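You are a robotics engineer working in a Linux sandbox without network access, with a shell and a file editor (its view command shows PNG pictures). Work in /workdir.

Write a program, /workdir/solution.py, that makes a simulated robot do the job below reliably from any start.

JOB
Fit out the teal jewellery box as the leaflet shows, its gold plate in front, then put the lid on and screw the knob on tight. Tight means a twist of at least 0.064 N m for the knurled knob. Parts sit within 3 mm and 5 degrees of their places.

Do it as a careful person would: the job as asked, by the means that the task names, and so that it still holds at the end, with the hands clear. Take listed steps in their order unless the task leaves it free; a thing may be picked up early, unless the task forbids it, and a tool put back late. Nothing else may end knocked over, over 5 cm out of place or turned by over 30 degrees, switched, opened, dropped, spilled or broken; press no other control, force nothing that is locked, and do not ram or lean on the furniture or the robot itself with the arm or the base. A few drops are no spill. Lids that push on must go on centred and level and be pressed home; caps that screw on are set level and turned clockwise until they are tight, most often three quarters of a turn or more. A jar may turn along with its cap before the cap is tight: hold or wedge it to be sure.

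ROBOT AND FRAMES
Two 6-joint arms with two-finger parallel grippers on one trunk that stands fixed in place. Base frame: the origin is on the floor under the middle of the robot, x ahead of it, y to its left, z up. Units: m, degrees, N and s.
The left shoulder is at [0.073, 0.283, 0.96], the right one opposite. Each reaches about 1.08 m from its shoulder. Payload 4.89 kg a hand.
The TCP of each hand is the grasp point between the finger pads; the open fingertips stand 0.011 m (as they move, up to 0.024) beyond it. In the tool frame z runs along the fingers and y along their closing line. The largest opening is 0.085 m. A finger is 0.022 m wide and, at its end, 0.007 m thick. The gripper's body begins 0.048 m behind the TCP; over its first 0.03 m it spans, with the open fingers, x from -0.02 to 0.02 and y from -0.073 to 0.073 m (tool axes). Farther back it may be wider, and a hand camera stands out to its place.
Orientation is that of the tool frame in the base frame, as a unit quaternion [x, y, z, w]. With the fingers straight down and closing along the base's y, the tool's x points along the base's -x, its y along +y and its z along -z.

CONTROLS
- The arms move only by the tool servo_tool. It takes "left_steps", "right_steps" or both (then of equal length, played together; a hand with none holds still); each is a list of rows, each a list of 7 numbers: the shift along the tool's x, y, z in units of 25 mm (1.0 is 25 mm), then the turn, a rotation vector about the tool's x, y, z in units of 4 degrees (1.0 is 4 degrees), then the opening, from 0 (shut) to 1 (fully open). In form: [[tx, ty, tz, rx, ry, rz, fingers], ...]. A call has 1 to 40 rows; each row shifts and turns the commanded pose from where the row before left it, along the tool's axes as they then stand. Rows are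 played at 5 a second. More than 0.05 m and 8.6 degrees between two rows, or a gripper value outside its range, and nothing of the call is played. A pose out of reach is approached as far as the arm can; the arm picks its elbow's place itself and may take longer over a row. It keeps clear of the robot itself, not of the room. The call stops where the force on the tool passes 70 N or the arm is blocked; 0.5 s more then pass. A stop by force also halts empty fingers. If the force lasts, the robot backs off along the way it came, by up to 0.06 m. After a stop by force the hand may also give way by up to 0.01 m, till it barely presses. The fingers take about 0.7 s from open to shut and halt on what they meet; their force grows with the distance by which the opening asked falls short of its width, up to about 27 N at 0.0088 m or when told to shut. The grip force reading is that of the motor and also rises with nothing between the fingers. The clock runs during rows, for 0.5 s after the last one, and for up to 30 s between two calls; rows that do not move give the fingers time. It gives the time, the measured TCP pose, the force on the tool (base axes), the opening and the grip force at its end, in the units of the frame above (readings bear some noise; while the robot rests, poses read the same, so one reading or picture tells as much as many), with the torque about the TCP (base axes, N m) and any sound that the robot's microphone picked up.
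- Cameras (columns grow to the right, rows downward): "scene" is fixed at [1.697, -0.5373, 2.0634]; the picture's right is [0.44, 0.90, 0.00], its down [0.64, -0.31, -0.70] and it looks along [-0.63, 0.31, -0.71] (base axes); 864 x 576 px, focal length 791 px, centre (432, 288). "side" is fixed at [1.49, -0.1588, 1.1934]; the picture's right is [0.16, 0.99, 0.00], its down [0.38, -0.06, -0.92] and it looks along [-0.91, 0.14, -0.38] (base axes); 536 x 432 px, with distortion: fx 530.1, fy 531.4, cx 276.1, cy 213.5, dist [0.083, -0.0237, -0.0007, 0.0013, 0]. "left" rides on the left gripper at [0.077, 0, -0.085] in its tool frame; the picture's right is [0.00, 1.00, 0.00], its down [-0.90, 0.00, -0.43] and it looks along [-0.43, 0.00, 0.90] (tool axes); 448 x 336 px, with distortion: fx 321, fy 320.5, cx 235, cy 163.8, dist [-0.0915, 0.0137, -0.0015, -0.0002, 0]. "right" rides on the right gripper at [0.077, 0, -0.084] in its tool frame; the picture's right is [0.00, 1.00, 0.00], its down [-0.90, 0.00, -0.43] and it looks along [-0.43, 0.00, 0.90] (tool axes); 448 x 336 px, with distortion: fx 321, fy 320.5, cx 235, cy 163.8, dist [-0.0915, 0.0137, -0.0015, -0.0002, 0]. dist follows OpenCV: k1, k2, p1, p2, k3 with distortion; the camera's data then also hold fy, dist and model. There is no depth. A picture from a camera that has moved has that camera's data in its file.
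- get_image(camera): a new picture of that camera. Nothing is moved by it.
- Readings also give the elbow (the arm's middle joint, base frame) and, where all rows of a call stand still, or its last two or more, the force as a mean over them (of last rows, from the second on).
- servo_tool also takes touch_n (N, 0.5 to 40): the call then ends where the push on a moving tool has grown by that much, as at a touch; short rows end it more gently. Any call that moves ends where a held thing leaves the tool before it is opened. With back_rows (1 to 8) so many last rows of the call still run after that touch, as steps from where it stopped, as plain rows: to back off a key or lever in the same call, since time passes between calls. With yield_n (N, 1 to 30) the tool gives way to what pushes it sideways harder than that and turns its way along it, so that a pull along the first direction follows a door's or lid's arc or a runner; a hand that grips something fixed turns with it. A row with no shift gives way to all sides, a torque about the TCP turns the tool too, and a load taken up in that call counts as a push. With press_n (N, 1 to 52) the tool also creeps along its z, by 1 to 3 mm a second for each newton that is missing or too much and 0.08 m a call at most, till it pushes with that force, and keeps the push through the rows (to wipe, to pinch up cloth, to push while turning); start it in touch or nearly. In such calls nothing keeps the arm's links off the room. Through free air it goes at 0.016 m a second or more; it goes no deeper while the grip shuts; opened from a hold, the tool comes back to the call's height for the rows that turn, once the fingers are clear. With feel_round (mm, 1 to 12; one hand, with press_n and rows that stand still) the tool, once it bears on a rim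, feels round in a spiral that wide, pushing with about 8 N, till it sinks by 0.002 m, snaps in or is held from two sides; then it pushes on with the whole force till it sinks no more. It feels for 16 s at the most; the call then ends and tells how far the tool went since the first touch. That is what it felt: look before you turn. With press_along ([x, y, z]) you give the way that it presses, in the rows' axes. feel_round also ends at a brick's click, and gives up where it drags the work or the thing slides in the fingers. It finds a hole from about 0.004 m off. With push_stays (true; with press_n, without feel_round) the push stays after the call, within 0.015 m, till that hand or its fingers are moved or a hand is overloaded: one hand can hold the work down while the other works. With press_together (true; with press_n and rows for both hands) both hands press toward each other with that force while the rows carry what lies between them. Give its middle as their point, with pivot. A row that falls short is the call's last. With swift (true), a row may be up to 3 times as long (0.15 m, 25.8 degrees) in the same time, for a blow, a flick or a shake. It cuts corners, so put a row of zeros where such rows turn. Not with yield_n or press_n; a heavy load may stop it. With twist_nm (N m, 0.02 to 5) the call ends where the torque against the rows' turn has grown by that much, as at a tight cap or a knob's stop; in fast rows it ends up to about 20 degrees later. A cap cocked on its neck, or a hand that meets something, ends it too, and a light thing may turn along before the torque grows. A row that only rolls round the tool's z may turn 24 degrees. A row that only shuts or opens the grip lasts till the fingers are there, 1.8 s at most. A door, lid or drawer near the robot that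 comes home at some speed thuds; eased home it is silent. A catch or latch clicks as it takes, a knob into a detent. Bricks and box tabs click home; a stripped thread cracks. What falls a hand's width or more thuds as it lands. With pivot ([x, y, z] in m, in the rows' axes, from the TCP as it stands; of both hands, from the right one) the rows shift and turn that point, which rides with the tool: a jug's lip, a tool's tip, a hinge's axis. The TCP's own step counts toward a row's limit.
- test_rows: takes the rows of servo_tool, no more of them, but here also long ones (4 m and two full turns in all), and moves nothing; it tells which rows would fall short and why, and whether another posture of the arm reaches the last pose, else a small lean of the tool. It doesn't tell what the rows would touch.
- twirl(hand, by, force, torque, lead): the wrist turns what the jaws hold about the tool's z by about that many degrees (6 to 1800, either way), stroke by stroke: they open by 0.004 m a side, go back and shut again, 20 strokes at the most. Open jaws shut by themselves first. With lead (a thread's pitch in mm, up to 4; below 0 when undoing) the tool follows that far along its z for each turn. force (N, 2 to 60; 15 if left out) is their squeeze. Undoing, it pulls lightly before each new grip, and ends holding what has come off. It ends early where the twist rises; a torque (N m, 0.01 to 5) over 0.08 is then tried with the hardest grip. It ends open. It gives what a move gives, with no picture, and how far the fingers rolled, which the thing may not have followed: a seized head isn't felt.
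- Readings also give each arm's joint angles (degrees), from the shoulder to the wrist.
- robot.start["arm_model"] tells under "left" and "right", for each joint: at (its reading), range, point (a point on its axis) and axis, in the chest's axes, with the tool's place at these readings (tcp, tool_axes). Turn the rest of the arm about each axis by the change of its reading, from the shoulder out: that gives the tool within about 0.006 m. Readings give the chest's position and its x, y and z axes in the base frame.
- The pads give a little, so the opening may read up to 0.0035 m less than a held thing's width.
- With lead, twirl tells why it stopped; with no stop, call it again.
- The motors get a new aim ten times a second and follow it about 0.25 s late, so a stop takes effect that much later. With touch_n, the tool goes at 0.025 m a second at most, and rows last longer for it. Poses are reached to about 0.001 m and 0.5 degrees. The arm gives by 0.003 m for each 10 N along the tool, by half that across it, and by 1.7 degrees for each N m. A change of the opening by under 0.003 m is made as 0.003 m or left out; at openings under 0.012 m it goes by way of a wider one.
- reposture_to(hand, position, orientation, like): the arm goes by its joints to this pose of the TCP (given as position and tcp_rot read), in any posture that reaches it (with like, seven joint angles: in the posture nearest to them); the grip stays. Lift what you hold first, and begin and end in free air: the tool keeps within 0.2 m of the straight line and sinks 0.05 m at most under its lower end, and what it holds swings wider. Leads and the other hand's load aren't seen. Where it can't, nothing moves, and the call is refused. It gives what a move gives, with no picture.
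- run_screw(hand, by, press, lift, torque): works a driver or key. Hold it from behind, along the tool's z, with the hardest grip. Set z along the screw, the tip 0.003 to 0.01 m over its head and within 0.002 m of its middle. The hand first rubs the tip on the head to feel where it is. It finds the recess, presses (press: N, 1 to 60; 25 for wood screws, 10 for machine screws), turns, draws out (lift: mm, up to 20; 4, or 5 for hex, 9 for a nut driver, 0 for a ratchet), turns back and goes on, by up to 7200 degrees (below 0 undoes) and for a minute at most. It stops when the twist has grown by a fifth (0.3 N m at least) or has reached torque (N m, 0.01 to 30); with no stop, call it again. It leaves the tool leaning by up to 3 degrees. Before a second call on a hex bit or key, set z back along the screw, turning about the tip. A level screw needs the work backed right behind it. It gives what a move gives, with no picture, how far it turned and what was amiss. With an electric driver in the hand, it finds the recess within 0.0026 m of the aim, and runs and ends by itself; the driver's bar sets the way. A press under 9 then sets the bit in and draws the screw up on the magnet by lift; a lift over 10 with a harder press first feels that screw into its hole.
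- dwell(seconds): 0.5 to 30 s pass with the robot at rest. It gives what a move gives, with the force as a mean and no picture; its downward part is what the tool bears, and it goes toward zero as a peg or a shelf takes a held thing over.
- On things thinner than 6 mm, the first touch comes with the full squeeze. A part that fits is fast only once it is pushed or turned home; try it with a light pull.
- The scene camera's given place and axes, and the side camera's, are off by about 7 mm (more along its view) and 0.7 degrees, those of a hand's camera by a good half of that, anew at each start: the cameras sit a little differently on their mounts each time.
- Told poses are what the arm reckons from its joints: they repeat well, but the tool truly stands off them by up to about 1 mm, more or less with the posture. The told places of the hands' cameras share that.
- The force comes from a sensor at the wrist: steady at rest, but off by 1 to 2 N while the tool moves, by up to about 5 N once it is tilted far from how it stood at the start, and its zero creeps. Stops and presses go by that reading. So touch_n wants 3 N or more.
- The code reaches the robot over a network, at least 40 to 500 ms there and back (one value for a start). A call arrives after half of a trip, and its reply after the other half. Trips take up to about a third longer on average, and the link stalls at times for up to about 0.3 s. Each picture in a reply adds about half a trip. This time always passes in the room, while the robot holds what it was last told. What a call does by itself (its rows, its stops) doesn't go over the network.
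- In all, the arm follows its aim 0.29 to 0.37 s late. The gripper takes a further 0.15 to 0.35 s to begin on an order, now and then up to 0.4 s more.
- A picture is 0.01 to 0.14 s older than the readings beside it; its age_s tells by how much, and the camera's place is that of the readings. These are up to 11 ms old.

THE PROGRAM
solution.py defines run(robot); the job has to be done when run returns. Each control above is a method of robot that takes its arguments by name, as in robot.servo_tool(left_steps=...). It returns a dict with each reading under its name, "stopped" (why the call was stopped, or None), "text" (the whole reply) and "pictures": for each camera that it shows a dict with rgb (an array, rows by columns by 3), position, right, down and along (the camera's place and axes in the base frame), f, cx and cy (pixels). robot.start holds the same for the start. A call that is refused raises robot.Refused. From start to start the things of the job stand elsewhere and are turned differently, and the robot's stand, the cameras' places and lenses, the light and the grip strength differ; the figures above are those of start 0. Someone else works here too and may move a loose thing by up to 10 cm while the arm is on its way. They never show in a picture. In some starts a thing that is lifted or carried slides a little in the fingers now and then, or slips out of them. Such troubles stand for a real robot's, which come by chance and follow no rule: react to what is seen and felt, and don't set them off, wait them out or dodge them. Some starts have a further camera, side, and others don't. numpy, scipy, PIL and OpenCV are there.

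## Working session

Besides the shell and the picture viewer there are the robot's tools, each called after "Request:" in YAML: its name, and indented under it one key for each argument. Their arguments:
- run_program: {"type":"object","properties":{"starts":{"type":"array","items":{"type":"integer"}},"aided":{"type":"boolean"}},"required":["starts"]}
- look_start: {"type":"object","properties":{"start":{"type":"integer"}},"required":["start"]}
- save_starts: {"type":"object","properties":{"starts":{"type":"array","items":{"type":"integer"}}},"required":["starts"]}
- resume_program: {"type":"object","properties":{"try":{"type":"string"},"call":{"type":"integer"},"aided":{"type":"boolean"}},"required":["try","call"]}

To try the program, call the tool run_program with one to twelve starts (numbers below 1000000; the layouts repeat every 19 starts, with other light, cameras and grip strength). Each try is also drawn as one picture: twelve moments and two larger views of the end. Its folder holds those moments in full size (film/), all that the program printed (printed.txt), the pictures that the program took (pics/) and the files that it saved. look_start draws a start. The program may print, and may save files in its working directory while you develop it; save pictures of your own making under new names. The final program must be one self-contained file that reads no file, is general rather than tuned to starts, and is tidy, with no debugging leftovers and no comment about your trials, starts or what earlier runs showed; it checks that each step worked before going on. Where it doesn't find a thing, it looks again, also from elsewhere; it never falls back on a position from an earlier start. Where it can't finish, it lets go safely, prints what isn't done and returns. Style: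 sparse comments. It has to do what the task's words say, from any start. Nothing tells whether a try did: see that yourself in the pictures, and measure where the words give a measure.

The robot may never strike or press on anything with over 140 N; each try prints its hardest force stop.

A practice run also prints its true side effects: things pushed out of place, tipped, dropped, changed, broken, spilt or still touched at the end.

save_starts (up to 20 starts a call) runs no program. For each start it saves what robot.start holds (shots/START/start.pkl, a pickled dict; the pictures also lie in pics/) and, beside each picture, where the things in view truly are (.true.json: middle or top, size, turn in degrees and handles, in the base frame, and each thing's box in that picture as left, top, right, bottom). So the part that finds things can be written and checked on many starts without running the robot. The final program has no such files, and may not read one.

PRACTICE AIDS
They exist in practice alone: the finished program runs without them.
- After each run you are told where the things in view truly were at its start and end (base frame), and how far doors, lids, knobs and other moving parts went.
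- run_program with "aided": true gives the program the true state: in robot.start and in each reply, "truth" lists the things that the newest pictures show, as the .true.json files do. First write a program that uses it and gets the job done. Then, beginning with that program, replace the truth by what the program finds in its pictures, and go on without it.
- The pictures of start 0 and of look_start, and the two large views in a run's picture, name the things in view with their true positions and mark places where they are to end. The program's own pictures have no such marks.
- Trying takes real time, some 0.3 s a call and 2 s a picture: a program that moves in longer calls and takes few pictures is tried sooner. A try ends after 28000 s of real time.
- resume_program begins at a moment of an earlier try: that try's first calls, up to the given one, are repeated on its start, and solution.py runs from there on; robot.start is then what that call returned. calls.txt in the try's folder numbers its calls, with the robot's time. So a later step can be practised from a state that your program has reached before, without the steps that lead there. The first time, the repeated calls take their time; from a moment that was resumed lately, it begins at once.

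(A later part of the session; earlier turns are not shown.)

```bash
cd /workdir && ls && cat build.sh && cat src/a_core.py src/b_models.py
```

```text
__pycache__
build.sh
pics
runs
shots
solution.py
src
start0
tmp
#!/bin/bash
cd /workdir
cat src/*.py > solution.py
if [ "$1" != final ]; then cat tmp/hook.py >> solution.py; for f in "$@"; do cat tmp/$f.py >> solution.py; done; fi
python3 -m py_compile solution.py
"""Fits out the teal jewellery box, puts its lid on and screws the knob tight."""
import itertools

import cv2
import numpy as np
from scipy import ndimage
from scipy.spatial.transform import Rotation

MM = 0.001
UP = np.array([0.0, 0.0, 1.0])
DOWN = np.diag([-1.0, 1.0, -1.0])


# ---------------------------------------------------------------- poses

def pose(p=(0, 0, 0), R=None):
    T = np.eye(4)
    T[:3, 3] = p
    if R is not None:
        T[:3, :3] = R
    return T


def rot(vec):
    return cv2.Rodrigues(np.asarray(vec, float))[0]


def rot_vec(R):
    return Rotation.from_matrix(R).as_rotvec()


def rx(deg):
    return rot([np.radians(deg), 0, 0])


def ry(deg):
    return rot([0, np.radians(deg), 0])


def rz(deg):
    return rot([0, 0, np.radians(deg)])


def inv(T):
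    return pose(-T[:3, :3].T @ T[:3, 3], T[:3, :3].T)


def apply(T, points):
    return np.asarray(points) @ T[:3, :3].T + T[:3, 3]


def nudge(T, step):
    """T shifted and turned in its own axes."""
    return T @ pose(step[:3], rot(step[3:]))


def raised(T, dz):
    return pose((0, 0, dz)) @ T


def yaw_of(T):
    return np.degrees(np.arctan2(T[1, 0], T[0, 0]))


def wrap(deg, period=360):
    return (deg + period / 2) % period - period / 2


def gap(A, B):
    """Distance and angle (degrees) between two poses."""
    D = inv(A) @ B
    return np.linalg.norm(D[:3, 3]), np.degrees(np.linalg.norm(rot_vec(D[:3, :3])))


# ---------------------------------------------------------------- the things, in mm about the middle of each foot

class Part:
    """A convex piece whose outline shows as a step in one colour channel, except behind other pieces."""

    def __init__(self, points, channel=None, contrast=0.2, behind=()):
        self.points = np.asarray(points, float) * MM
        self.channel, self.contrast, self.behind = channel, contrast, behind


class Kind:
    """`face` are points that show `colour`; the thing looks the same after a turn by `period`."""

    def __init__(self, name, size, period, colour, face, model):
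        self.name, self.period, self.colour, self.model = name, period, colour, model
        self.size = np.array(size, float) * MM
        self.face = np.array(face, float) * MM
        self.corners = np.array(block(size[0], size[1], 0, size[2])) * MM


def block(length, width, low, high, x=0.0, y=0.0):
    return [(x + i * length / 2, y + j * width / 2, z)
            for i in (-1, 1) for j in (-1, 1) for z in sorted({low, high})]


def drum(radius, low, high):
    turn = np.linspace(0, 2 * np.pi, 32, endpoint=False)
    return [(radius * np.cos(a), radius * np.sin(a), z) for a in turn for z in sorted({low, high})]


def grid(xs, ys, zs):
    return list(itertools.product(xs, ys, zs))


def ring_pad_model():
    arc = np.linspace(0, np.pi, 9)
    pieces = [block(49, 49.6, 3, 30) + block(46, 46, 0, 0)]
    pieces += [[(x, y + 8 * np.cos(a), 30 + 7.2 * np.sin(a)) for x in (-24.5, 24.5) for a in arc]
               for y in (-16.8, 0, 16.8)]
    return [Part(piece, "pink", 0.25, [(j, 0.5) for j in range(4) if j != i]) for i, piece in enumerate(pieces)]


def pillow_model():
    turn = np.linspace(0, 2 * np.pi, 40, endpoint=False)
    across, up = (np.sign(v) * np.abs(v) ** 0.56 for v in (np.cos(turn), np.sin(turn)))
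    return [Part([(end * x, (25 - less) * a, 18.5 + (18.9 - less) * b) for end in (-1, 1)
                  for x, less in ((24.8, 3.8), (20.8, 0)) for a, b in zip(across, up)], "dark")]


def divider_tops(spans, y=0.0, z=26.0):
    return [Part(block(b - a, 4, z, z, (a + b) / 2, y), "pale") for a, b in spans]


LONG_SPANS = ((-85, -31.5), (-24, 24), (31.5, 85))
SHORT_SPANS = ((-53, 53),)
GROOVES, GROOVE_FLOOR = (-37, 0, 37), 8

BOX = Kind("box", (187, 131, 32), 180, "cream", grid((-60, 0, 60), (-58, 58), [32]), [
    Part(block(187, 131, 0, 19.2), "dark", behind=[(1, 2)]),
    Part(block(178.2, 122.1, 19.2, 31.9), "cream"),
    Part(block(163.9, 108, 32, 32), "dark", 0.1)])
LID = Kind("lid", (187, 131, 33), 180, "teal", grid((-65, -40, 40, 65), (-35, 0, 35), [33]), [
    Part(block(186.3, 130.4, 0, 32.8), "dark"),
    Part(block(162.8, 107.6, 33, 33), "gold"),
    Part(block(158.6, 103.6, 33, 33), "plain")])
RACK = Kind("divider rack", (130, 102, 18), 360, "brown", grid((-45, 0, 45), (-22, -15, 15, 22), [18]), [
    Part(block(129.7, 101.8, 0, 18), "dark", behind=[(1, 2)]),
    Part(block(170, 4, 8, 34, y=37))])
LONG_DIVIDER = Kind("long divider", (170, 4, 26), 180, "cream", grid((-50, -10, 10, 50), [0], [26]),
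                    divider_tops(LONG_SPANS))
SHORT_DIVIDER = Kind("short divider", (106, 4, 26), 180, "cream", grid((-40, -15, 15, 40), [0], [26]),
                     divider_tops(SHORT_SPANS))
RING_PAD = Kind("ring pad", (50, 50, 37), 180, "pink", grid((-15, 0, 15), (-16, 0, 16), [36]), ring_pad_model())
PILLOW = Kind("watch pillow", (50, 50, 37), 180, "grey", grid((-12, 0, 12), (-12, 0, 12), [36]), pillow_model())
EARRING_PAD = Kind("earring pad", (50, 50, 37), 90, "blue", grid((-18, 0, 18), (-18, 0, 18), [37]), [
    Part(block(49.5, 49.5, 3, 35.5) + block(47, 47, 0, 37), "blue", 0.25)])
KNOB = Kind("knob", (25, 25, 18), 1, "gold", grid((-6, 0, 6), (-6, 0, 6), [14]), [
    Part(drum(12, 5.7, 17.8), "gold", 0.25)])

PLATE = np.array(grid((-12, -6, 0, 6, 12), [-66], (8, 10, 12))) * MM
RIM, FLOOR, LEDGE, BOSS_TOP = 32 * MM, 6 * MM, 19.2 * MM, 42 * MM
CELL = 55.5 * MM
TABLE_GUESS = 0.74


class Thing:
    def __init__(self, kind, T):
        self.kind, self.pose = kind, T

    @property
    def solid(self):
        return apply(self.pose, self.kind.corners)

    def distance(self, points):
        half = self.kind.size / 2
        outside = np.abs(apply(inv(self.pose), points) - UP * half) - half
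        return np.linalg.norm(np.maximum(outside, 0), axis=-1) + np.minimum(outside.max(-1), 0)
```

```bash
cd /workdir && cat src/c_vision.py
```

```text
# ---------------------------------------------------------------- pictures

CHANNELS = {
    "light": (1 / 3, 1 / 3, 1 / 3),
    "dark": (-1 / 3, -1 / 3, -1 / 3),
    "cream": (1.0, 1.0, -2.0),
    "pink": (1.0, -1.0, 0.0),
    "blue": (-1.0, 0.0, 1.0),
    "gold": (1.0, 0.0, -1.0),
    "plain": (-1.0, 0.0, 1.0),
    "pale": (-0.2, 1.2, 0.0),
}
COLOURS = {  # hue, saturation and value, as a share of the table's brightness
    "pink": ((315, 358), (0.35, 1), (0.08, 9)),
    "blue": ((205, 245), (0.4, 1), (0.08, 9)),
    "teal": ((140, 205), (0.12, 1), (0.03, 0.9)),
    "gold": ((27, 58), (0.3, 1), (0.2, 9)),
    "cream": ((28, 70), (0.08, 0.62), (0.2, 9)),
    "brown": ((5, 33), (0.3, 1), (0.06, 0.8)),
    "grey": ((0, 360), (0, 0.3), (0.08, 0.9)),
}


class Camera:
    """What is learnt about a camera: its error on the mount and its colour cast."""

    def __init__(self):
        self.error = np.zeros(6)
        self.white = None


class View:
    def __init__(self, picture, camera, blind=()):
        self.camera = camera
        self.blind = list(blind)
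        axes = np.column_stack([picture[k] for k in ("right", "down", "along")])
        self.told = pose(picture["position"], Rotation.from_matrix(axes).as_matrix())
        self.f = np.array([picture["f"], picture.get("fy", picture["f"])], float)
        self.c = np.array([picture["cx"], picture["cy"]], float)
        self.dist = np.array(picture.get("dist", np.zeros(5)), float)
        self.raw = np.asarray(picture["rgb"], np.float32)
        self.size = np.array(self.raw.shape[1::-1])
        self.balance()

    def balance(self):
        white = self.table_colour() if self.camera.white is None else self.camera.white
        self.rgb = self.raw / white.astype(np.float32)
        self._layers = {}

    def table_colour(self):
        pixels = cv2.blur(self.raw, (5, 5))[::4, ::4].reshape(-1, 3)
        level = pixels.sum(1)
        low, high = np.percentile(level, [75, 95])
        return np.median(pixels[(level >= low) & (level <= high)], axis=0)

    @property
    def pose(self):
        return nudge(self.told, self.camera.error)

    def channel(self, name):
        if name not in self._layers:
            self._layers[name] = self.rgb @ np.array(CHANNELS[name], np.float32)
        return self._layers[name]

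    def mask(self, colour):
        if (colour,) not in self._layers:
            hsv = cv2.cvtColor(cv2.GaussianBlur(self.rgb, (0, 0), 0.8), cv2.COLOR_RGB2HSV)
            low, high = np.array(COLOURS[colour]).T
            mask = ((hsv >= low) & (hsv <= high)).all(2)
            if colour == "grey":
                light = self.channel("light")
                width = int(0.085 * self.f[0] / max(self.pose[2, 3] - TABLE_GUESS, 0.1))
                around = cv2.morphologyEx(cv2.blur(light, (5, 5)), cv2.MORPH_CLOSE, np.ones((width, width)))
                mask &= (light < 0.75 * around) & (cv2.blur(self.channel("blue"), (5, 5)) > -0.025)
            self._layers[colour,] = mask.astype(np.float32)
        return self._layers[colour,]

    def shows(self, colour, points, hidden=()):
        """For those of the points that are in sight, whether they have that colour."""
        xy = self.flat(points)
        xy = xy[self.clear(xy, hidden)]
        return sample(self.mask(colour), self.bend(xy)) if len(xy) else np.zeros(0)

    def flat(self, points, at=None):
        q = apply(inv(self.pose if at is None else at), points)
        return q[..., :2] / np.maximum(q[..., 2:], 0.01)

    def bend(self, xy):
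        k1, k2, p1, p2, k3 = self.dist[:5]
        x, y = xy[..., 0], xy[..., 1]
        r2 = x * x + y * y
        s = np.minimum(r2, 1.5)
        k = 1 + s * (k1 + s * (k2 + s * k3))
        u = x * k + 2 * p1 * x * y + p2 * (r2 + 2 * x * x)
        v = y * k + 2 * p2 * x * y + p1 * (r2 + 2 * y * y)
        return np.stack([u, v], -1) * self.f + self.c

    def project(self, points, at=None):
        return self.bend(self.flat(points, at))

    def on_plane(self, pixels, z):
        K = np.array([[self.f[0], 0, self.c[0]], [0, self.f[1], self.c[1]], [0, 0, 1]])
        xy = cv2.undistortPoints(np.reshape(pixels, (-1, 1, 2)).astype(float), K, self.dist)[:, 0]
        T = self.pose
        rays = np.column_stack([xy, np.ones(len(xy))]) @ T[:3, :3].T
        return T[:3, 3] + rays * ((z - T[2, 3]) / np.minimum(rays[:, 2], -0.02))[:, None]

    def hull(self, points):
        xy = self.flat(points)
        return cv2.convexHull((xy * 1000).astype(np.float32), returnPoints=False)[:, 0], xy

    def covers(self, points, xy, margin):
        """Which of the flat picture points lie within `margin` pixels of that solid's outline or in it."""
        order, corners = self.hull(points)
        if len(order) < 3:
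            return np.zeros(len(xy), bool)
        a = corners[order]
        d = np.roll(a, -1, 0) - a
        out = np.column_stack([d[:, 1], -d[:, 0]]) / (np.linalg.norm(d, axis=1)[:, None] + 1e-12)
        return (xy @ out.T - (a * out).sum(1)).max(1) * self.f[0] < margin

    def clear(self, xy, hidden=(), margin=3.0):
        uv = self.bend(xy)
        ok = ((uv > 3) & (uv < self.size - 4)).all(1)
        for solid in (*self.blind, *hidden):
            ok &= ~self.covers(solid, xy, margin)
        return ok


def sample(image, uv):
    uv = np.asarray(uv, np.float32)
    at = uv if uv.ndim == 3 else uv[None]
    values = cv2.remap(image, at[..., 0], at[..., 1], cv2.INTER_LINEAR, borderMode=cv2.BORDER_REPLICATE)
    return values if uv.ndim == 3 else values[0]


class Marks:
    """Points on a model's outlines, each with the picture edge found nearest to it."""

    def __init__(self, view, model, T, reach, hidden=(), spacing=5.0):
        solids = [apply(T, part.points) for part in model]
        found = []
        for index, (part, solid) in enumerate(zip(model, solids)):
            if part.channel:
                found.append(self._along(view, index, part, solids, reach, hidden, spacing))
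        self.view = view
        (self.part, self.points, self.normal, self.uv, self.offset, self.strength) = (
            np.concatenate(column) for column in zip(*found))
        self.target = self.uv + self.normal * self.offset[:, None]

    @staticmethod
    def _along(view, index, part, solids, reach, hidden, spacing):
        order, xy = view.hull(solids[index])
        after = np.roll(order, -1)
        lengths = np.minimum(np.linalg.norm(xy[after] - xy[order], axis=1) * view.f[0], 1500) + 1e-9
        ends = np.cumsum(lengths)
        s = np.arange(spacing / 2, ends[-1], spacing)
        side = np.searchsorted(ends, s)
        t = (1 - (ends[side] - s) / lengths[side])[:, None]
        i, j = order[side], after[side]
        points = part.points[i] * (1 - t) + part.points[j] * t
        flat = view.flat(solids[index][i] * (1 - t) + solids[index][j] * t)
        keep = view.clear(flat, hidden)
        for other, margin in part.behind:
            keep &= ~view.covers(solids[other], flat, margin)
        points, flat, heading = points[keep], flat[keep], (xy[j] - xy[i])[keep]
        uv = view.bend(flat)
        if not len(uv):
            return np.zeros(0, int), points, uv, uv, np.zeros(0), np.zeros(0)
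        tangent = view.bend(flat + heading * 0.01) - uv
        tangent /= np.linalg.norm(tangent, axis=1)[:, None] + 1e-12
        normal = np.column_stack([tangent[:, 1], -tangent[:, 0]])
        steps = np.arange(-reach - 3, reach + 3.01, 0.5)
        line = uv[:, None] + normal[:, None] * steps[None, :, None]
        image = view.channel(part.channel)
        profile = np.mean([sample(image, line + tangent[:, None] * k) for k in (-2, -1, 0, 1, 2)], 0)
        slope = -6 * ndimage.gaussian_filter1d(profile, 1.5, axis=1, order=1, mode="nearest")
        peak = (slope >= np.roll(slope, 1, 1)) & (slope > np.roll(slope, -1, 1)) & (np.abs(steps) <= reach)
        merit = np.where(peak, np.sqrt(np.maximum(slope, 0)) * (1 - 0.5 * np.abs(steps) / reach), 0)
        best = np.clip(merit.argmax(1), 1, len(steps) - 2)
        rows = np.arange(len(best))
        left, top, right = (slope[rows, best + k] for k in (-1, 0, 1))
        offset = steps[best] + 0.25 * (left - right) / np.minimum(left - 2 * top + right, -1e-9)
        seen = merit.max(1) > 0
        strength = np.where(seen, np.clip(top / part.contrast * 1.5 - 0.5, 0, 1), 0)
        return np.full(len(uv), index), points, normal, uv, np.where(seen, offset, 0), strength

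    def misses(self, T, at=None):
        return ((self.view.project(apply(T, self.points), at) - self.target) * self.normal).sum(1)

    def agreement(self, slack=1.5):
        return self.strength * np.exp(-0.5 * (self.offset / slack) ** 2)


def solve(misses, weights, start, scale, spread):
    """Robust Gauss-Newton steps; `spread` is how far each unknown is expected to lie from zero."""
    x = np.array(start, float)
    for _ in range(3):
        r = misses(x)
        J = np.column_stack([(misses(x + e * 1e-5) - r) / 1e-5 for e in np.eye(len(x))])
        w = weights / (1 + (r / scale) ** 2) / scale ** 2
        prior = 1 / np.square(spread)
        x = x - np.linalg.solve(J.T @ (J * w[:, None]) + np.diag(prior), J.T @ (w * r) + prior * x)
    return x


def fit(views, model, T, freedom, reaches=(10, 6, 4, 2.5, 2.5), hidden=()):
    """Moves T till the model's outlines lie on the pictures' edges; gives it and the share that agrees."""
    spread = np.array(freedom, float)
    free = spread > 0
    step = np.zeros(6)

    def moved(x):
        step[free] = x
        return nudge(T, step)

    x = np.zeros(free.sum())
    for reach in reaches:
        marks = [Marks(view, model, moved(x), reach, hidden) for view in views]
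        weights = np.concatenate([m.strength for m in marks])
        if weights.sum() < 6:
            return moved(x), 0.0
        x = solve(lambda y: np.concatenate([m.misses(moved(y)) for m in marks]),
                  weights / 4, x, reach / 4, spread[free])
    return moved(x), agreement(views, model, moved(x), hidden)


def agreement(views, model, T, hidden=(), slack=1.5):
    votes = np.concatenate([Marks(view, model, T, 2 * slack, hidden).agreement(slack) for view in views])
    return votes.sum() / max(len(votes), 12)


ON_TABLE = (0.02, 0.02, 0.001, 0, 0, 0.5)


def pattern(view, kind, T):
    """How well the ring pad's grooves, the earring pad's studs or the lid's rosette lie where T has them."""
    def level(channel, points):
        return sample(view.channel(channel), view.project(apply(T, np.array(points) * MM)))

    if kind is RING_PAD:
        along = (-16, -8, 0, 8, 16)
        crests = level("pink", grid(along, (-16.8, 0, 16.8), [37])).reshape(5, 3)
        grooves = level("pink", grid(along, (-10, -8.4, -6.8, 6.8, 8.4, 10), [33])).reshape(5, 2, 3).min(2)
        return np.clip(4 * (1 - np.median(2 * grooves / (crests[:, 1:] + crests[:, :-1] + 1e-3))), 0, 1)
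    if kind is EARRING_PAD:
        studs, plain = level("light", block(22, 22, 37, 37)), level("light", drum(5, 37, 37))
        paler = level("gold", block(22, 22, 37, 37)) - level("gold", drum(5, 37, 37)).mean()
        return np.clip(4 * np.median(paler + np.abs(studs - plain.mean())), 0, 1)
    if kind is LID:
        return np.clip(4 * (np.median(level("gold", drum(16, 34, 34))) - np.median(level("gold", drum(32, 33, 33)))), 0, 1)
    return 1.0


def likeness(views, kind, T, hidden=()):
    """From 0 to 1: outlines, colour and pattern together."""
    colour = [view.shows(kind.colour, apply(T, kind.face), hidden) for view in views]
    seeing = [view for view, points in zip(views, colour) if len(points) >= len(kind.face) / 3]
    if not seeing:
        return 0.0
    marked = np.mean([pattern(view, kind, T) for view in seeing])
    return agreement(seeing, kind.model, T, hidden) * (0.4 + 0.6 * np.concatenate(colour).mean()) * (0.6 + 0.4 * marked)


def in_sight(view, kind, T, hidden=()):
    return view.clear(view.flat(apply(T, kind.corners)), hidden).mean()


def patches(view, kind, table, count):
    """Places on the table with a patch of the thing's colour and size."""
    cell = 3 * MM
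    offsets = np.arange(-170, 171) * cell
    middle = view.on_plane(view.c, table)[0]
    x, y = np.meshgrid(middle[0] + offsets, middle[1] + offsets)
    xy = view.flat(np.stack([x, y, np.full_like(x, table + 0.7 * kind.size[2])], -1))
    seen = view.clear(xy.reshape(-1, 2)).reshape(x.shape)
    plan = sample(view.mask(kind.colour), view.bend(xy)) * seen
    half = kind.size[:2] / 2
    reach = int(np.linalg.norm(half + 0.02) / cell)
    u, v = np.meshgrid(*[np.arange(-reach, reach + 1) * cell] * 2)
    yaws = np.arange(0, 180, 7.5) if half[0] > 0.04 else [0, 45]
    answers = []
    for yaw in yaws:
        out = (np.abs(np.stack([u, v], -1) @ rz(yaw)[:2, :2]) - half).max(-1)
        inner, band = out < -cell, (out > cell) & (out < 5 * cell)
        answers.append(cv2.filter2D(plan, -1, (inner / inner.sum() - 0.8 * band / band.sum()).astype(np.float32)))
    best = np.max(answers, 0)
    found = []
    while len(found) < count and best.max() > 0.25:
        at = np.unravel_index(best.argmax(), best.shape)
        found.append(pose((x[at], y[at], table), rz(yaws[np.argmax([a[at] for a in answers])])))
        best[np.hypot(x - x[at], y - y[at]) < 1.7 * half[1]] = 0
    return found


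def best_turn(views, kind, T, freedom=ON_TABLE, hidden=()):
    """Fits the thing from several turns about T; gives the likeness and the pose of the best."""
    if kind.size[0] > 0.08:
        turns = np.arange(0, kind.period, 180)
    else:
        turns = np.arange(0, kind.period, 30)
    scale = views[0].f[0] / np.linalg.norm(views[0].pose[:3, 3] - T[:3, 3])
    wide = max(0.009 * scale, 6)
    reaches = (wide, wide * 0.7, wide * 0.45, 4, 2.5)
    tried = [fit(views, kind.model, T @ pose(R=rz(turn)), freedom, reaches, hidden)[0] for turn in turns]
    return max(((likeness(views, kind, U, hidden), U) for U in tried), key=lambda entry: entry[0])


def detect(view, kind, table, count=4, freedom=ON_TABLE):
    found = [best_turn([view], kind, T, freedom) for T in patches(view, kind, table, count)]
    found = [(score, T) for score, T in found if score > 0.3 and in_sight(view, kind, T) >= 0.5]
    return sorted(found, key=lambda entry: -entry[0])


def calibrate(views, camera, T):
    """Finds the camera's error on its mount and the box's pose together, from pictures of the box."""
    spread = np.array([4 * MM, 4 * MM, 10 * MM, 0.01, 0.01, 0.01, 0.02, 0.02, 0.03, 0.1])

    def box(x):
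        return nudge(T, [*x[6:9], 0, 0, x[9]])

    x = np.concatenate([camera.error, np.zeros(4)])
    for reach in (14, 10, 8, 6, 4, 3, 2.5, 2):
        marks = [Marks(view, BOX.model, box(x), reach) for view in views]
        x = solve(lambda y: np.concatenate([m.misses(box(y), nudge(m.view.told, y[:6])) for m in marks]),
                  np.concatenate([m.strength for m in marks]) / 4, x, reach / 4, spread)
        camera.error = x[:6]
    return box(x), agreement(views, BOX.model, box(x))


def plate_in_front(views, T, hidden):
    """Above 0 if the gold plate is on the box's -y side, below 0 if on the other, None if neither is in sight."""
    votes = []
    for view, side in itertools.product(views, (1, -1)):
        points = apply(T, PLATE * (1, side, 1))
        sight = view.pose[:3, 3] - points.mean(0)
        facing = -side * T[:3, 1] @ sight / np.linalg.norm(sight)
        if facing * view.f[0] / np.linalg.norm(sight) > 300:
            votes += list(side * (2 * view.shows("gold", points, hidden) - 1))
    return np.mean(votes) if len(votes) >= 10 else None
```

```bash
cd /workdir && cat src/d_arm.py src/e_job.py tmp/hook.py tmp/x_survey.py tmp/dev.py
```

```text
# ---------------------------------------------------------------- the arm

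FULL_OPENING = 0.085


class Failed(Exception):
    pass


def tip_reach(width):
    """How far the fingertips stand beyond the TCP."""
    return 0.024 - 0.013 * (width / FULL_OPENING) ** 2


def finger_blocks(width):
    tip, y = tip_reach(width) / MM, width / MM / 2
    return [np.array(block(*sizes, 0, side * (y + sizes[1] / 2))) * MM for side in (-1, 1)
            for sizes in ((22, 7, tip - 18, tip), (22, 15, tip - 42, tip - 18), (36, 32, tip - 65, tip - 42))]


def hand_points(width):
    """Points all over the fingers, the gripper's body, the camera and the wrist."""
    rest = [block(40, 146, -78, -48), block(60, 50, -115, -68, x=72), block(84, 84, -290, -78)]
    points = []
    for solid, count in [(s, 3) for s in finger_blocks(width)] + [(np.array(s) * MM, 5) for s in rest]:
        points += grid(*np.linspace(solid.min(0), solid.max(0), count).T)
    return np.array(points)


def heading(T):
    """The tool's turn about the vertical, and the lean that remains."""
    x, y, z, w = Rotation.from_matrix(T[:3, :3] @ DOWN).as_quat()
    yaw = wrap(np.degrees(2 * np.arctan2(z, w)))
    return yaw, rot_vec(T[:3, :3] @ DOWN @ rz(-yaw))


class Arm:
    def __init__(self, robot, side):
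        self.robot, self.side = robot, side
        self.reading = robot.start
        self.aim = self.pose
        self.opening = min(self.width, FULL_OPENING)
        model = robot.start["arm_model"][side]
        real = [i for i, axis in enumerate(model["axis"]) if np.any(axis)]
        self.chest = pose(robot.start["chest position"], np.array(robot.start["chest axes"]).T)
        self.rest, self.limits, self.pivots, self.axes = (
            np.array(model[key], float)[real] for key in ("at", "range", "point", "axis"))
        self.axes /= np.linalg.norm(self.axes, axis=1)[:, None]
        self.rest_tool = pose(model["tcp"], Rotation.from_matrix(np.array(model["tool_axes"]).T).as_matrix())

    def read(self, name):
        return self.reading[f"{self.side}_{name}"]

    @property
    def pose(self):
        return pose(self.read("position"), Rotation.from_quat(self.read("tcp_rot")).as_matrix())

    @property
    def width(self):
        return self.read("grip_width")

    @property
    def force(self):
        return np.array(self.read("ft_force"))

    def joints_for(self, T):
        """Joint angles for that tool pose in the arm's present kind of posture, or None."""
        goal = inv(self.chest) @ T
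        q = self.rest.copy()
        for _ in range(40):
            moved, columns = np.eye(4), []
            for axis, pivot, angle in zip(self.axes, self.pivots, np.radians(q - self.rest)):
                columns.append((moved[:3, :3] @ axis, apply(moved, pivot)))
                R = rot(axis * angle)
                moved = moved @ pose(pivot - R @ pivot, R)
            tool = moved @ self.rest_tool
            miss = np.concatenate([goal[:3, 3] - tool[:3, 3], rot_vec(goal[:3, :3] @ tool[:3, :3].T)])
            if np.abs(miss).max() < 3e-4:
                q[-1] = wrap(q[-1])
                return q
            axes, pivots = np.array(columns).transpose(1, 0, 2)
            J = np.vstack([np.cross(axes, tool[:3, 3] - pivots).T, axes.T])
            step = np.degrees(J.T @ np.linalg.solve(J @ J.T + 1e-5 * np.eye(6), miss))
            step[:-1] *= min(1, 20 / (np.abs(step[:-1]).max() + 1e-9))
            q += step
            q[:-1] = np.clip(q[:-1], *self.limits[:-1].T)
        return None

    def reaches(self, T, margin=10):
        q = self.joints_for(T)
        room = np.array([5, 5, margin, 5, 5, 3])
        return q is not None and bool(((q > self.limits[:, 0] + room) & (q < self.limits[:, 1] - room)).all())

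    def wound(self, T):
        """The tool's heading, counted the way that the wrist can get there."""
        yaw, q = heading(T)[0], self.joints_for(T)
        about = 30 if q is None else q[0] * self.axes[0, 2] + q[-1] * np.sign(self.axes[-1, 2])
        return about + wrap(yaw - about)

    def rows(self, A, B, step, turn):
        (yaw_a, lean_a), (yaw_b, lean_b) = heading(A), heading(B)
        if abs(wrap(yaw_b - yaw_a)) > 20:
            yaw_a, yaw_b = self.wound(A), self.wound(B)
        else:
            yaw_b = yaw_a + wrap(yaw_b - yaw_a)
        angle = abs(yaw_b - yaw_a) + np.degrees(np.linalg.norm(lean_b - lean_a))
        count = int(np.ceil(max(gap(A, B)[0] / step, angle / turn, 1e-3)))
        weights = np.ones(count) if count < 3 else np.array([0.3, 0.7] + [1] * (count - 2) + [0.7, 0.3])
        rows, last = [], A
        for s in np.cumsum(weights) / weights.sum():
            T = pose(A[:3, 3] * (1 - s) + B[:3, 3] * s,
                     rot(lean_a * (1 - s) + lean_b * s) @ rz(yaw_a * (1 - s) + yaw_b * s) @ DOWN)
            D, last = inv(last) @ T, T
            rows.append([*(D[:3, 3] / 0.025), *(np.degrees(rot_vec(D[:3, :3])) / 4)])
        return rows

    def play(self, rows, **options):
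        """Plays the rows with the present opening; False if they were stopped."""
        rows = [[*map(float, row), float(self.opening / FULL_OPENING)] for row in rows]
        for first in range(0, len(rows), 40):
            self.reading = self.robot.servo_tool(**{f"{self.side}_steps": rows[first:first + 40]}, **options)
            if self.reading["stopped"]:
                return False
        return True

    def move(self, *targets, step=0.035, turn=7.0, **options):
        rows = []
        for A, B in zip((self.aim, *targets), targets):
            rows += self.rows(A, B, step, turn)
        done = self.play(rows + [[0] * 6], **options)
        distance, angle = gap(self.pose, targets[-1])
        self.aim = targets[-1] if done and distance < 3 * MM and angle < 1.5 else self.pose
        return done and distance < 5 * MM

    def settle(self, T):
        """Goes to T and takes out what the joints' play leaves over."""
        done = self.move(T, step=0.015)
        for _ in range(2):
            distance, angle = gap(self.pose, T)
            if done and (distance > 0.45 * MM or angle > 0.3):
                self.aim = self.pose
                self.move(T)
        return done

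    def feel(self, T, newtons):
        """Goes slowly toward T and ends at a push of that size; False then."""
        return self.move(T, step=0.003, touch_n=float(newtons))

    def grip(self, width):
        self.opening = float(np.clip(width, 0, FULL_OPENING))
        self.play([[0] * 6] * 2)


# ---------------------------------------------------------------- the job

LOOSE_KINDS = {LID: 1, RACK: 1, RING_PAD: 2, PILLOW: 1, EARRING_PAD: 1, KNOB: 1}


class Job:
    def __init__(self, robot):
        self.robot = robot
        self.arm = Arm(robot, "right")
        self.camera = Camera()
        self.mount = inv(self.arm.pose) @ View(robot.start["pictures"]["right"], self.camera).told
        self.table = TABLE_GUESS
        self.things = []
        self.box = None

    # ---- looking

    def picture(self):
        blind = [apply(self.arm.pose, solid) for solid in finger_blocks(self.arm.width)]
        return View(self.robot.get_image(camera="right")["pictures"]["right"], self.camera, blind)

    def viewpoint(self, point, distance, yaw, tilt=0.0):
        """A tool pose that has the point in the picture's middle, leaning outward as far as the reach needs."""
        base = apply(self.arm.chest, self.arm.pivots[0])
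        outward = (point - base)[:2] / np.linalg.norm((point - base)[:2])
        for lean in range(0, 45, 5):
            R = rot(np.radians(lean) * np.array([outward[1], -outward[0], 0])) @ rz(yaw) @ ry(-tilt) @ DOWN
            T = pose(point - R @ (self.mount[:3, 3] + distance * self.mount[:3, 2]), R)
            T = raised(T, max(0, self.table + 0.075 - apply(T, hand_points(FULL_OPENING))[:, 2].min()))
            if self.arm.reaches(T):
                return T
        return None

    def look(self, point, distance, yaw, tilt=0.0):
        T = self.viewpoint(np.asarray(point, float), distance, yaw, tilt)
        if T is None:
            return None
        self.travel(T)
        return self.picture()

    def travel(self, T):
        if not self.arm.move(T):
            raise Failed("the arm was stopped on its way")

    def park_left_arm(self):
        left = Arm(self.robot, "left")
        high = raised(left.pose, max(0.05, self.table + 0.42 - left.pose[2, 3]))
        base = apply(left.chest, left.pivots[0])
        if not left.move(high, pose((base[0] + 0.3, base[1] + 0.2, high[2, 3]), DOWN)):
            raise Failed("the left arm could not be parked")

    def sweep(self, shift=0.0):
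        views = []
        for x, y in ((0.42, -0.1), (0.42, 0.1), (0.65, 0.12), (0.65, -0.1), (0.87, -0.1), (0.87, 0.12)):
            views.append(self.look((x + shift, y + shift / 2, self.table), 0.45, 15, -10))
        return [view for view in views if view]

    def survey(self):
        views = self.sweep()
        self.camera.white = np.median([view.table_colour() for view in views], axis=0)
        for view in views:
            view.balance()
        found = [entry for view in views for entry in detect(view, BOX, self.table, 2, (0.02, 0.02, 0.03, 0, 0, 0.5))]
        T = max(found, key=lambda entry: entry[0])[1]
        middle = apply(T, UP * RIM)
        side = 90 + wrap(yaw_of(T), 180)
        close = [self.look(middle + rz(yaw) @ [ahead, 0, 0], distance, yaw, tilt) for yaw, tilt, distance, ahead in (
            (-40, 0, 0.25, 0), (20, 22, 0.23, 0), (side, 8, 0.23, 0.01), (90, -12, 0.26, -0.02), (160, 0, 0.25, 0))]
        close = [view for view in close if view]
        T, share = calibrate(close + [view for view in views if in_sight(view, BOX, T) > 0.7], self.camera, T)
        self.table = T[2, 3]
        self.box = Thing(BOX, T)
        self.things = [self.box]
        for kind, count in LOOSE_KINDS.items():
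            self.things += [Thing(kind, U) for U in self.gather(views, kind)[:count]]
        self.vote = plate_in_front(views + close, T, [thing.solid for thing in self.things[1:]])
        if self.vote < 0:
            self.box.pose = T @ pose(R=rz(180))

    def gather(self, views, kind):
        """Poses of all things of that kind in the pictures, the surest first."""
        found = sorted((entry for view in views for entry in detect(view, kind, self.table)), key=lambda e: -e[0])
        tried, sure = [], []
        for _, T in found:
            if all(gap(T, U)[0] > 0.6 * kind.size[1] for U in tried):
                seeing = [view for view in views if in_sight(view, kind, T) > 0.7]
                tried.append(T)
                if seeing:
                    sure.append(best_turn(seeing, kind, T))
        self.scores = sorted(s for s, _ in sure)[::-1]
        return [T for score, T in sorted(sure, key=lambda e: -e[0]) if score > 0.4]


def run(robot):
    job = Job(robot)
    job.park_left_arm()
    job.survey()

import pickle as _pk, traceback as _tb, time as _time
_LOG=[];_VIEWS=[];_txt=open('dev.txt','w')
def note(*a):
    print(*a,file=_txt);_txt.flush()
def _fmt(T): return '(%.1f %.1f %.1f | %s)'%(*(T[:3,3]*1000),' '.join('%.1f'%v for v in Rotation.from_matrix(T[:3,:3]).as_euler('xyz',degrees=True)))
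class _R:
    def __init__(s,r): s.r=r;s.start=r.start;s.Refused=r.Refused;s.n=0
    def __getattr__(s,k):
        f=getattr(s.r,k)
        def g(**a):
            o=f(**a);s.n+=1
            _LOG.append((k,a,o))
            if k=='get_image': note(f'#{s.n} pic',a['camera'])
            elif k!='test_rows':
                h='left' if 'left_steps' in a or a.get('hand')=='left' else 'right'
                opt={x:y for x,y in a.items() if not x.endswith('steps')}
                extra=[l for l in o['text'].split('\n') if not l.startswith(('left_','right_','chest','time_s','right joints','left joints'))]
                note(f'#{s.n} t={o["time_s"]} {h[0]} {k[:5]} n={len(a.get(h+"_steps",[]))}',opt or '',o[h+'_position'],'F',o[h+'_ft_force'],'M',o[h+'_moment'],'w',o[h+'_grip_width'],o[h+'_grasp_force'],' | '.join(extra)[:300])
            return o
        return g
_run=run
def run(robot):
    r=_R(robot);t0=_time.process_time()
    try: _dev(r) if '_dev' in globals() else _run(r)
    except Exception: print(_tb.format_exc()[-1500:]);note(_tb.format_exc())
    finally:
        note('cpu',_time.process_time()-t0)
        _pk.dump((robot.start,_LOG),open('log.pkl','wb'))
def _dev(robot):
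    job=Job(robot);job.park_left_arm()
    g=job.gather
    def gg(v,k):
        o=g(v,k);note(k.name,np.round(job.scores,2));return o
    job.gather=gg
    job.survey()
    note('cam',np.round(job.camera.error*1000,1),'vote',job.vote)
    for t in job.things: note(t.kind.name,_fmt(t.pose))
import sys,pickle,glob
sys.path.insert(0,'/workdir/tmp')
from mont import mont
src=''.join(open(f).read() for f in sorted(glob.glob('/workdir/src/*.py')))
exec(compile(src,'/workdir/tmp/all.py','exec')); open('/workdir/tmp/all.py','w').write(src)
def draw(view,model,T,hidden=(),k=2,im=None,reach=3):
    if im is None: im=cv2.resize(view.raw.astype(np.uint8),None,fx=k,fy=k,interpolation=cv2.INTER_CUBIC)
    m=Marks(view,model,T,reach,hidden)
    for uv,a in zip(m.uv,m.agreement()):
        cv2.circle(im,tuple(np.round(((uv+0.5)*k-0.5)*4).astype(int)),4,(0,255,0) if a>0.5 else (255,0,0),-1,cv2.LINE_AA,2)
    return im
```

Request:
run_program:
  starts: [0,13,9]

```text
start 0: the program ran to its end; ended at 42 s after 23 calls; force stops 0; side effects: none; picture: runs/006_start0/film.png
truly, at the start (base frame, m): teal jewellery box middle [0.633, 0.068, 0.756], turned 1.0 degrees; long divider middle [0.421, 0.19, 0.761], turned 16.0 degrees; short divider middle [0.441, 0.119, 0.761], turned 16.0 degrees; short divider middle [0.431, 0.155, 0.761], turned 16.0 degrees; ring pad middle [0.369, -0.014, 0.758], turned 22.0 degrees; ring pad middle [0.923, -0.021, 0.758], turned -179.0 degrees; watch pillow middle [0.776, -0.076, 0.758], turned 130.0 degrees; earring pad middle [0.563, -0.103, 0.758], turned -163.0 degrees; teal box lid middle [0.926, 0.112, 0.763], turned 0.0 degrees; knurled knob middle [0.673, -0.081, 0.749], turned 37.0 degrees; leaflet middle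 [0.631, 0.36, 0.873], turned 4.0 degrees; divider rack middle [0.431, 0.155, 0.749], turned 16.0 degrees
truly, at the end (base frame, m): teal jewellery box middle [0.633, 0.068, 0.756], turned 1.0 degrees; long divider middle [0.421, 0.19, 0.761], turned 16.0 degrees; short divider middle [0.441, 0.119, 0.761], turned 16.0 degrees; short divider middle [0.431, 0.155, 0.761], turned 16.0 degrees; ring pad middle [0.369, -0.014, 0.758], turned 22.0 degrees; ring pad middle [0.923, -0.021, 0.758], turned -179.0 degrees; watch pillow middle [0.776, -0.076, 0.758], turned 130.0 degrees; earring pad middle [0.563, -0.103, 0.758], turned -163.0 degrees; teal box lid middle [0.926, 0.112, 0.763], turned 0.0 degrees; knurled knob middle [0.673, -0.081, 0.749], turned 37.0 degrees; divider rack middle [0.431, 0.155, 0.749], turned 16.0 degrees; leaflet middle [0.631, 0.36, 0.873], turned 4.0 degrees

start 13: the program ran to its end; ended at 50 s after 23 calls; force stops 0; side effects: none; picture: runs/006_start13/film.png
truly, at the start (base frame, m): teal jewellery box middle [0.679, 0.133, 0.756], turned 1.0 degrees; long divider middle [0.457, 0.221, 0.761], turned -2.0 degrees; short divider middle [0.455, 0.147, 0.761], turned -2.0 degrees; short divider middle [0.456, 0.184, 0.761], turned -2.0 degrees; ring pad middle [0.378, -0.016, 0.758], turned 131.0 degrees; ring pad middle [0.859, 0.01, 0.758], turned 0.0 degrees; watch pillow middle [0.733, 0.257, 0.758], turned 13.0 degrees; earring pad middle [0.48, 0.077, 0.758], turned 22.0 degrees; teal box lid middle [0.944, 0.176, 0.763], turned -97.0 degrees; knurled knob middle [0.779, -0.004, 0.749], turned 173.0 degrees; leaflet middle [0.702, 0.44, 0.873], turned 5.0 degrees; divider rack middle [0.456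, 0.184, 0.749], turned -2.0 degrees
truly, at the end (base frame, m): teal jewellery box middle [0.679, 0.133, 0.756], turned 1.0 degrees; long divider middle [0.457, 0.221, 0.761], turned -2.0 degrees; short divider middle [0.455, 0.147, 0.761], turned -2.0 degrees; short divider middle [0.456, 0.184, 0.761], turned -2.0 degrees; ring pad middle [0.378, -0.016, 0.758], turned 131.0 degrees; ring pad middle [0.859, 0.01, 0.758], turned 0.0 degrees; watch pillow middle [0.733, 0.257, 0.758], turned 13.0 degrees; earring pad middle [0.48, 0.077, 0.758], turned 22.0 degrees; teal box lid middle [0.944, 0.176, 0.763], turned -97.0 degrees; knurled knob middle [0.779, -0.004, 0.749], turned 173.0 degrees; divider rack middle [0.456, 0.184, 0.749], turned -2.0 degrees; leaflet middle [0.702, 0.44, 0.873], turned 5.0 degrees

start 9: the program ran to its end; ended at 43 s after 23 calls; force stops 0; side effects: none; picture: runs/006_start9/film.png
truly, at the start (base frame, m): teal jewellery box middle [0.674, 0.151, 0.756], turned 7.0 degrees; long divider middle [0.439, 0.189, 0.761], turned -15.0 degrees; short divider middle [0.42, 0.117, 0.761], turned -15.0 degrees; short divider middle [0.43, 0.153, 0.761], turned -15.0 degrees; ring pad middle [0.431, 0.276, 0.758], turned -136.0 degrees; ring pad middle [0.814, -0.025, 0.758], turned 85.0 degrees; watch pillow middle [1.005, -0.033, 0.758], turned 7.0 degrees; earring pad middle [0.525, -0.024, 0.758], turned -52.0 degrees; teal box lid middle [0.911, 0.127, 0.763], turned -17.0 degrees; knurled knob middle [0.647, -0.065, 0.749], turned 105.0 degrees; leaflet middle [0.612, 0.454, 0.873], turned 2.0 degrees; divider rack middle [0.43, 0.153, 0.749], turned -15.0 degrees
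truly, at the end (base frame, m): teal jewellery box middle [0.674, 0.151, 0.756], turned 7.0 degrees; long divider middle [0.439, 0.189, 0.761], turned -15.0 degrees; short divider middle [0.42, 0.117, 0.761], turned -15.0 degrees; short divider middle [0.43, 0.153, 0.761], turned -15.0 degrees; ring pad middle [0.431, 0.276, 0.758], turned -136.0 degrees; ring pad middle [0.814, -0.025, 0.758], turned 85.0 degrees; watch pillow middle [1.005, -0.033, 0.758], turned 7.0 degrees; earring pad middle [0.525, -0.024, 0.758], turned -52.0 degrees; teal box lid middle [0.911, 0.127, 0.763], turned -17.0 degrees; knurled knob middle [0.647, -0.065, 0.749], turned 105.0 degrees; divider rack middle [0.43, 0.153, 0.749], turned -15.0 degrees; leaflet middle [0.612, 0.454, 0.873], turned 2.0 degrees
```

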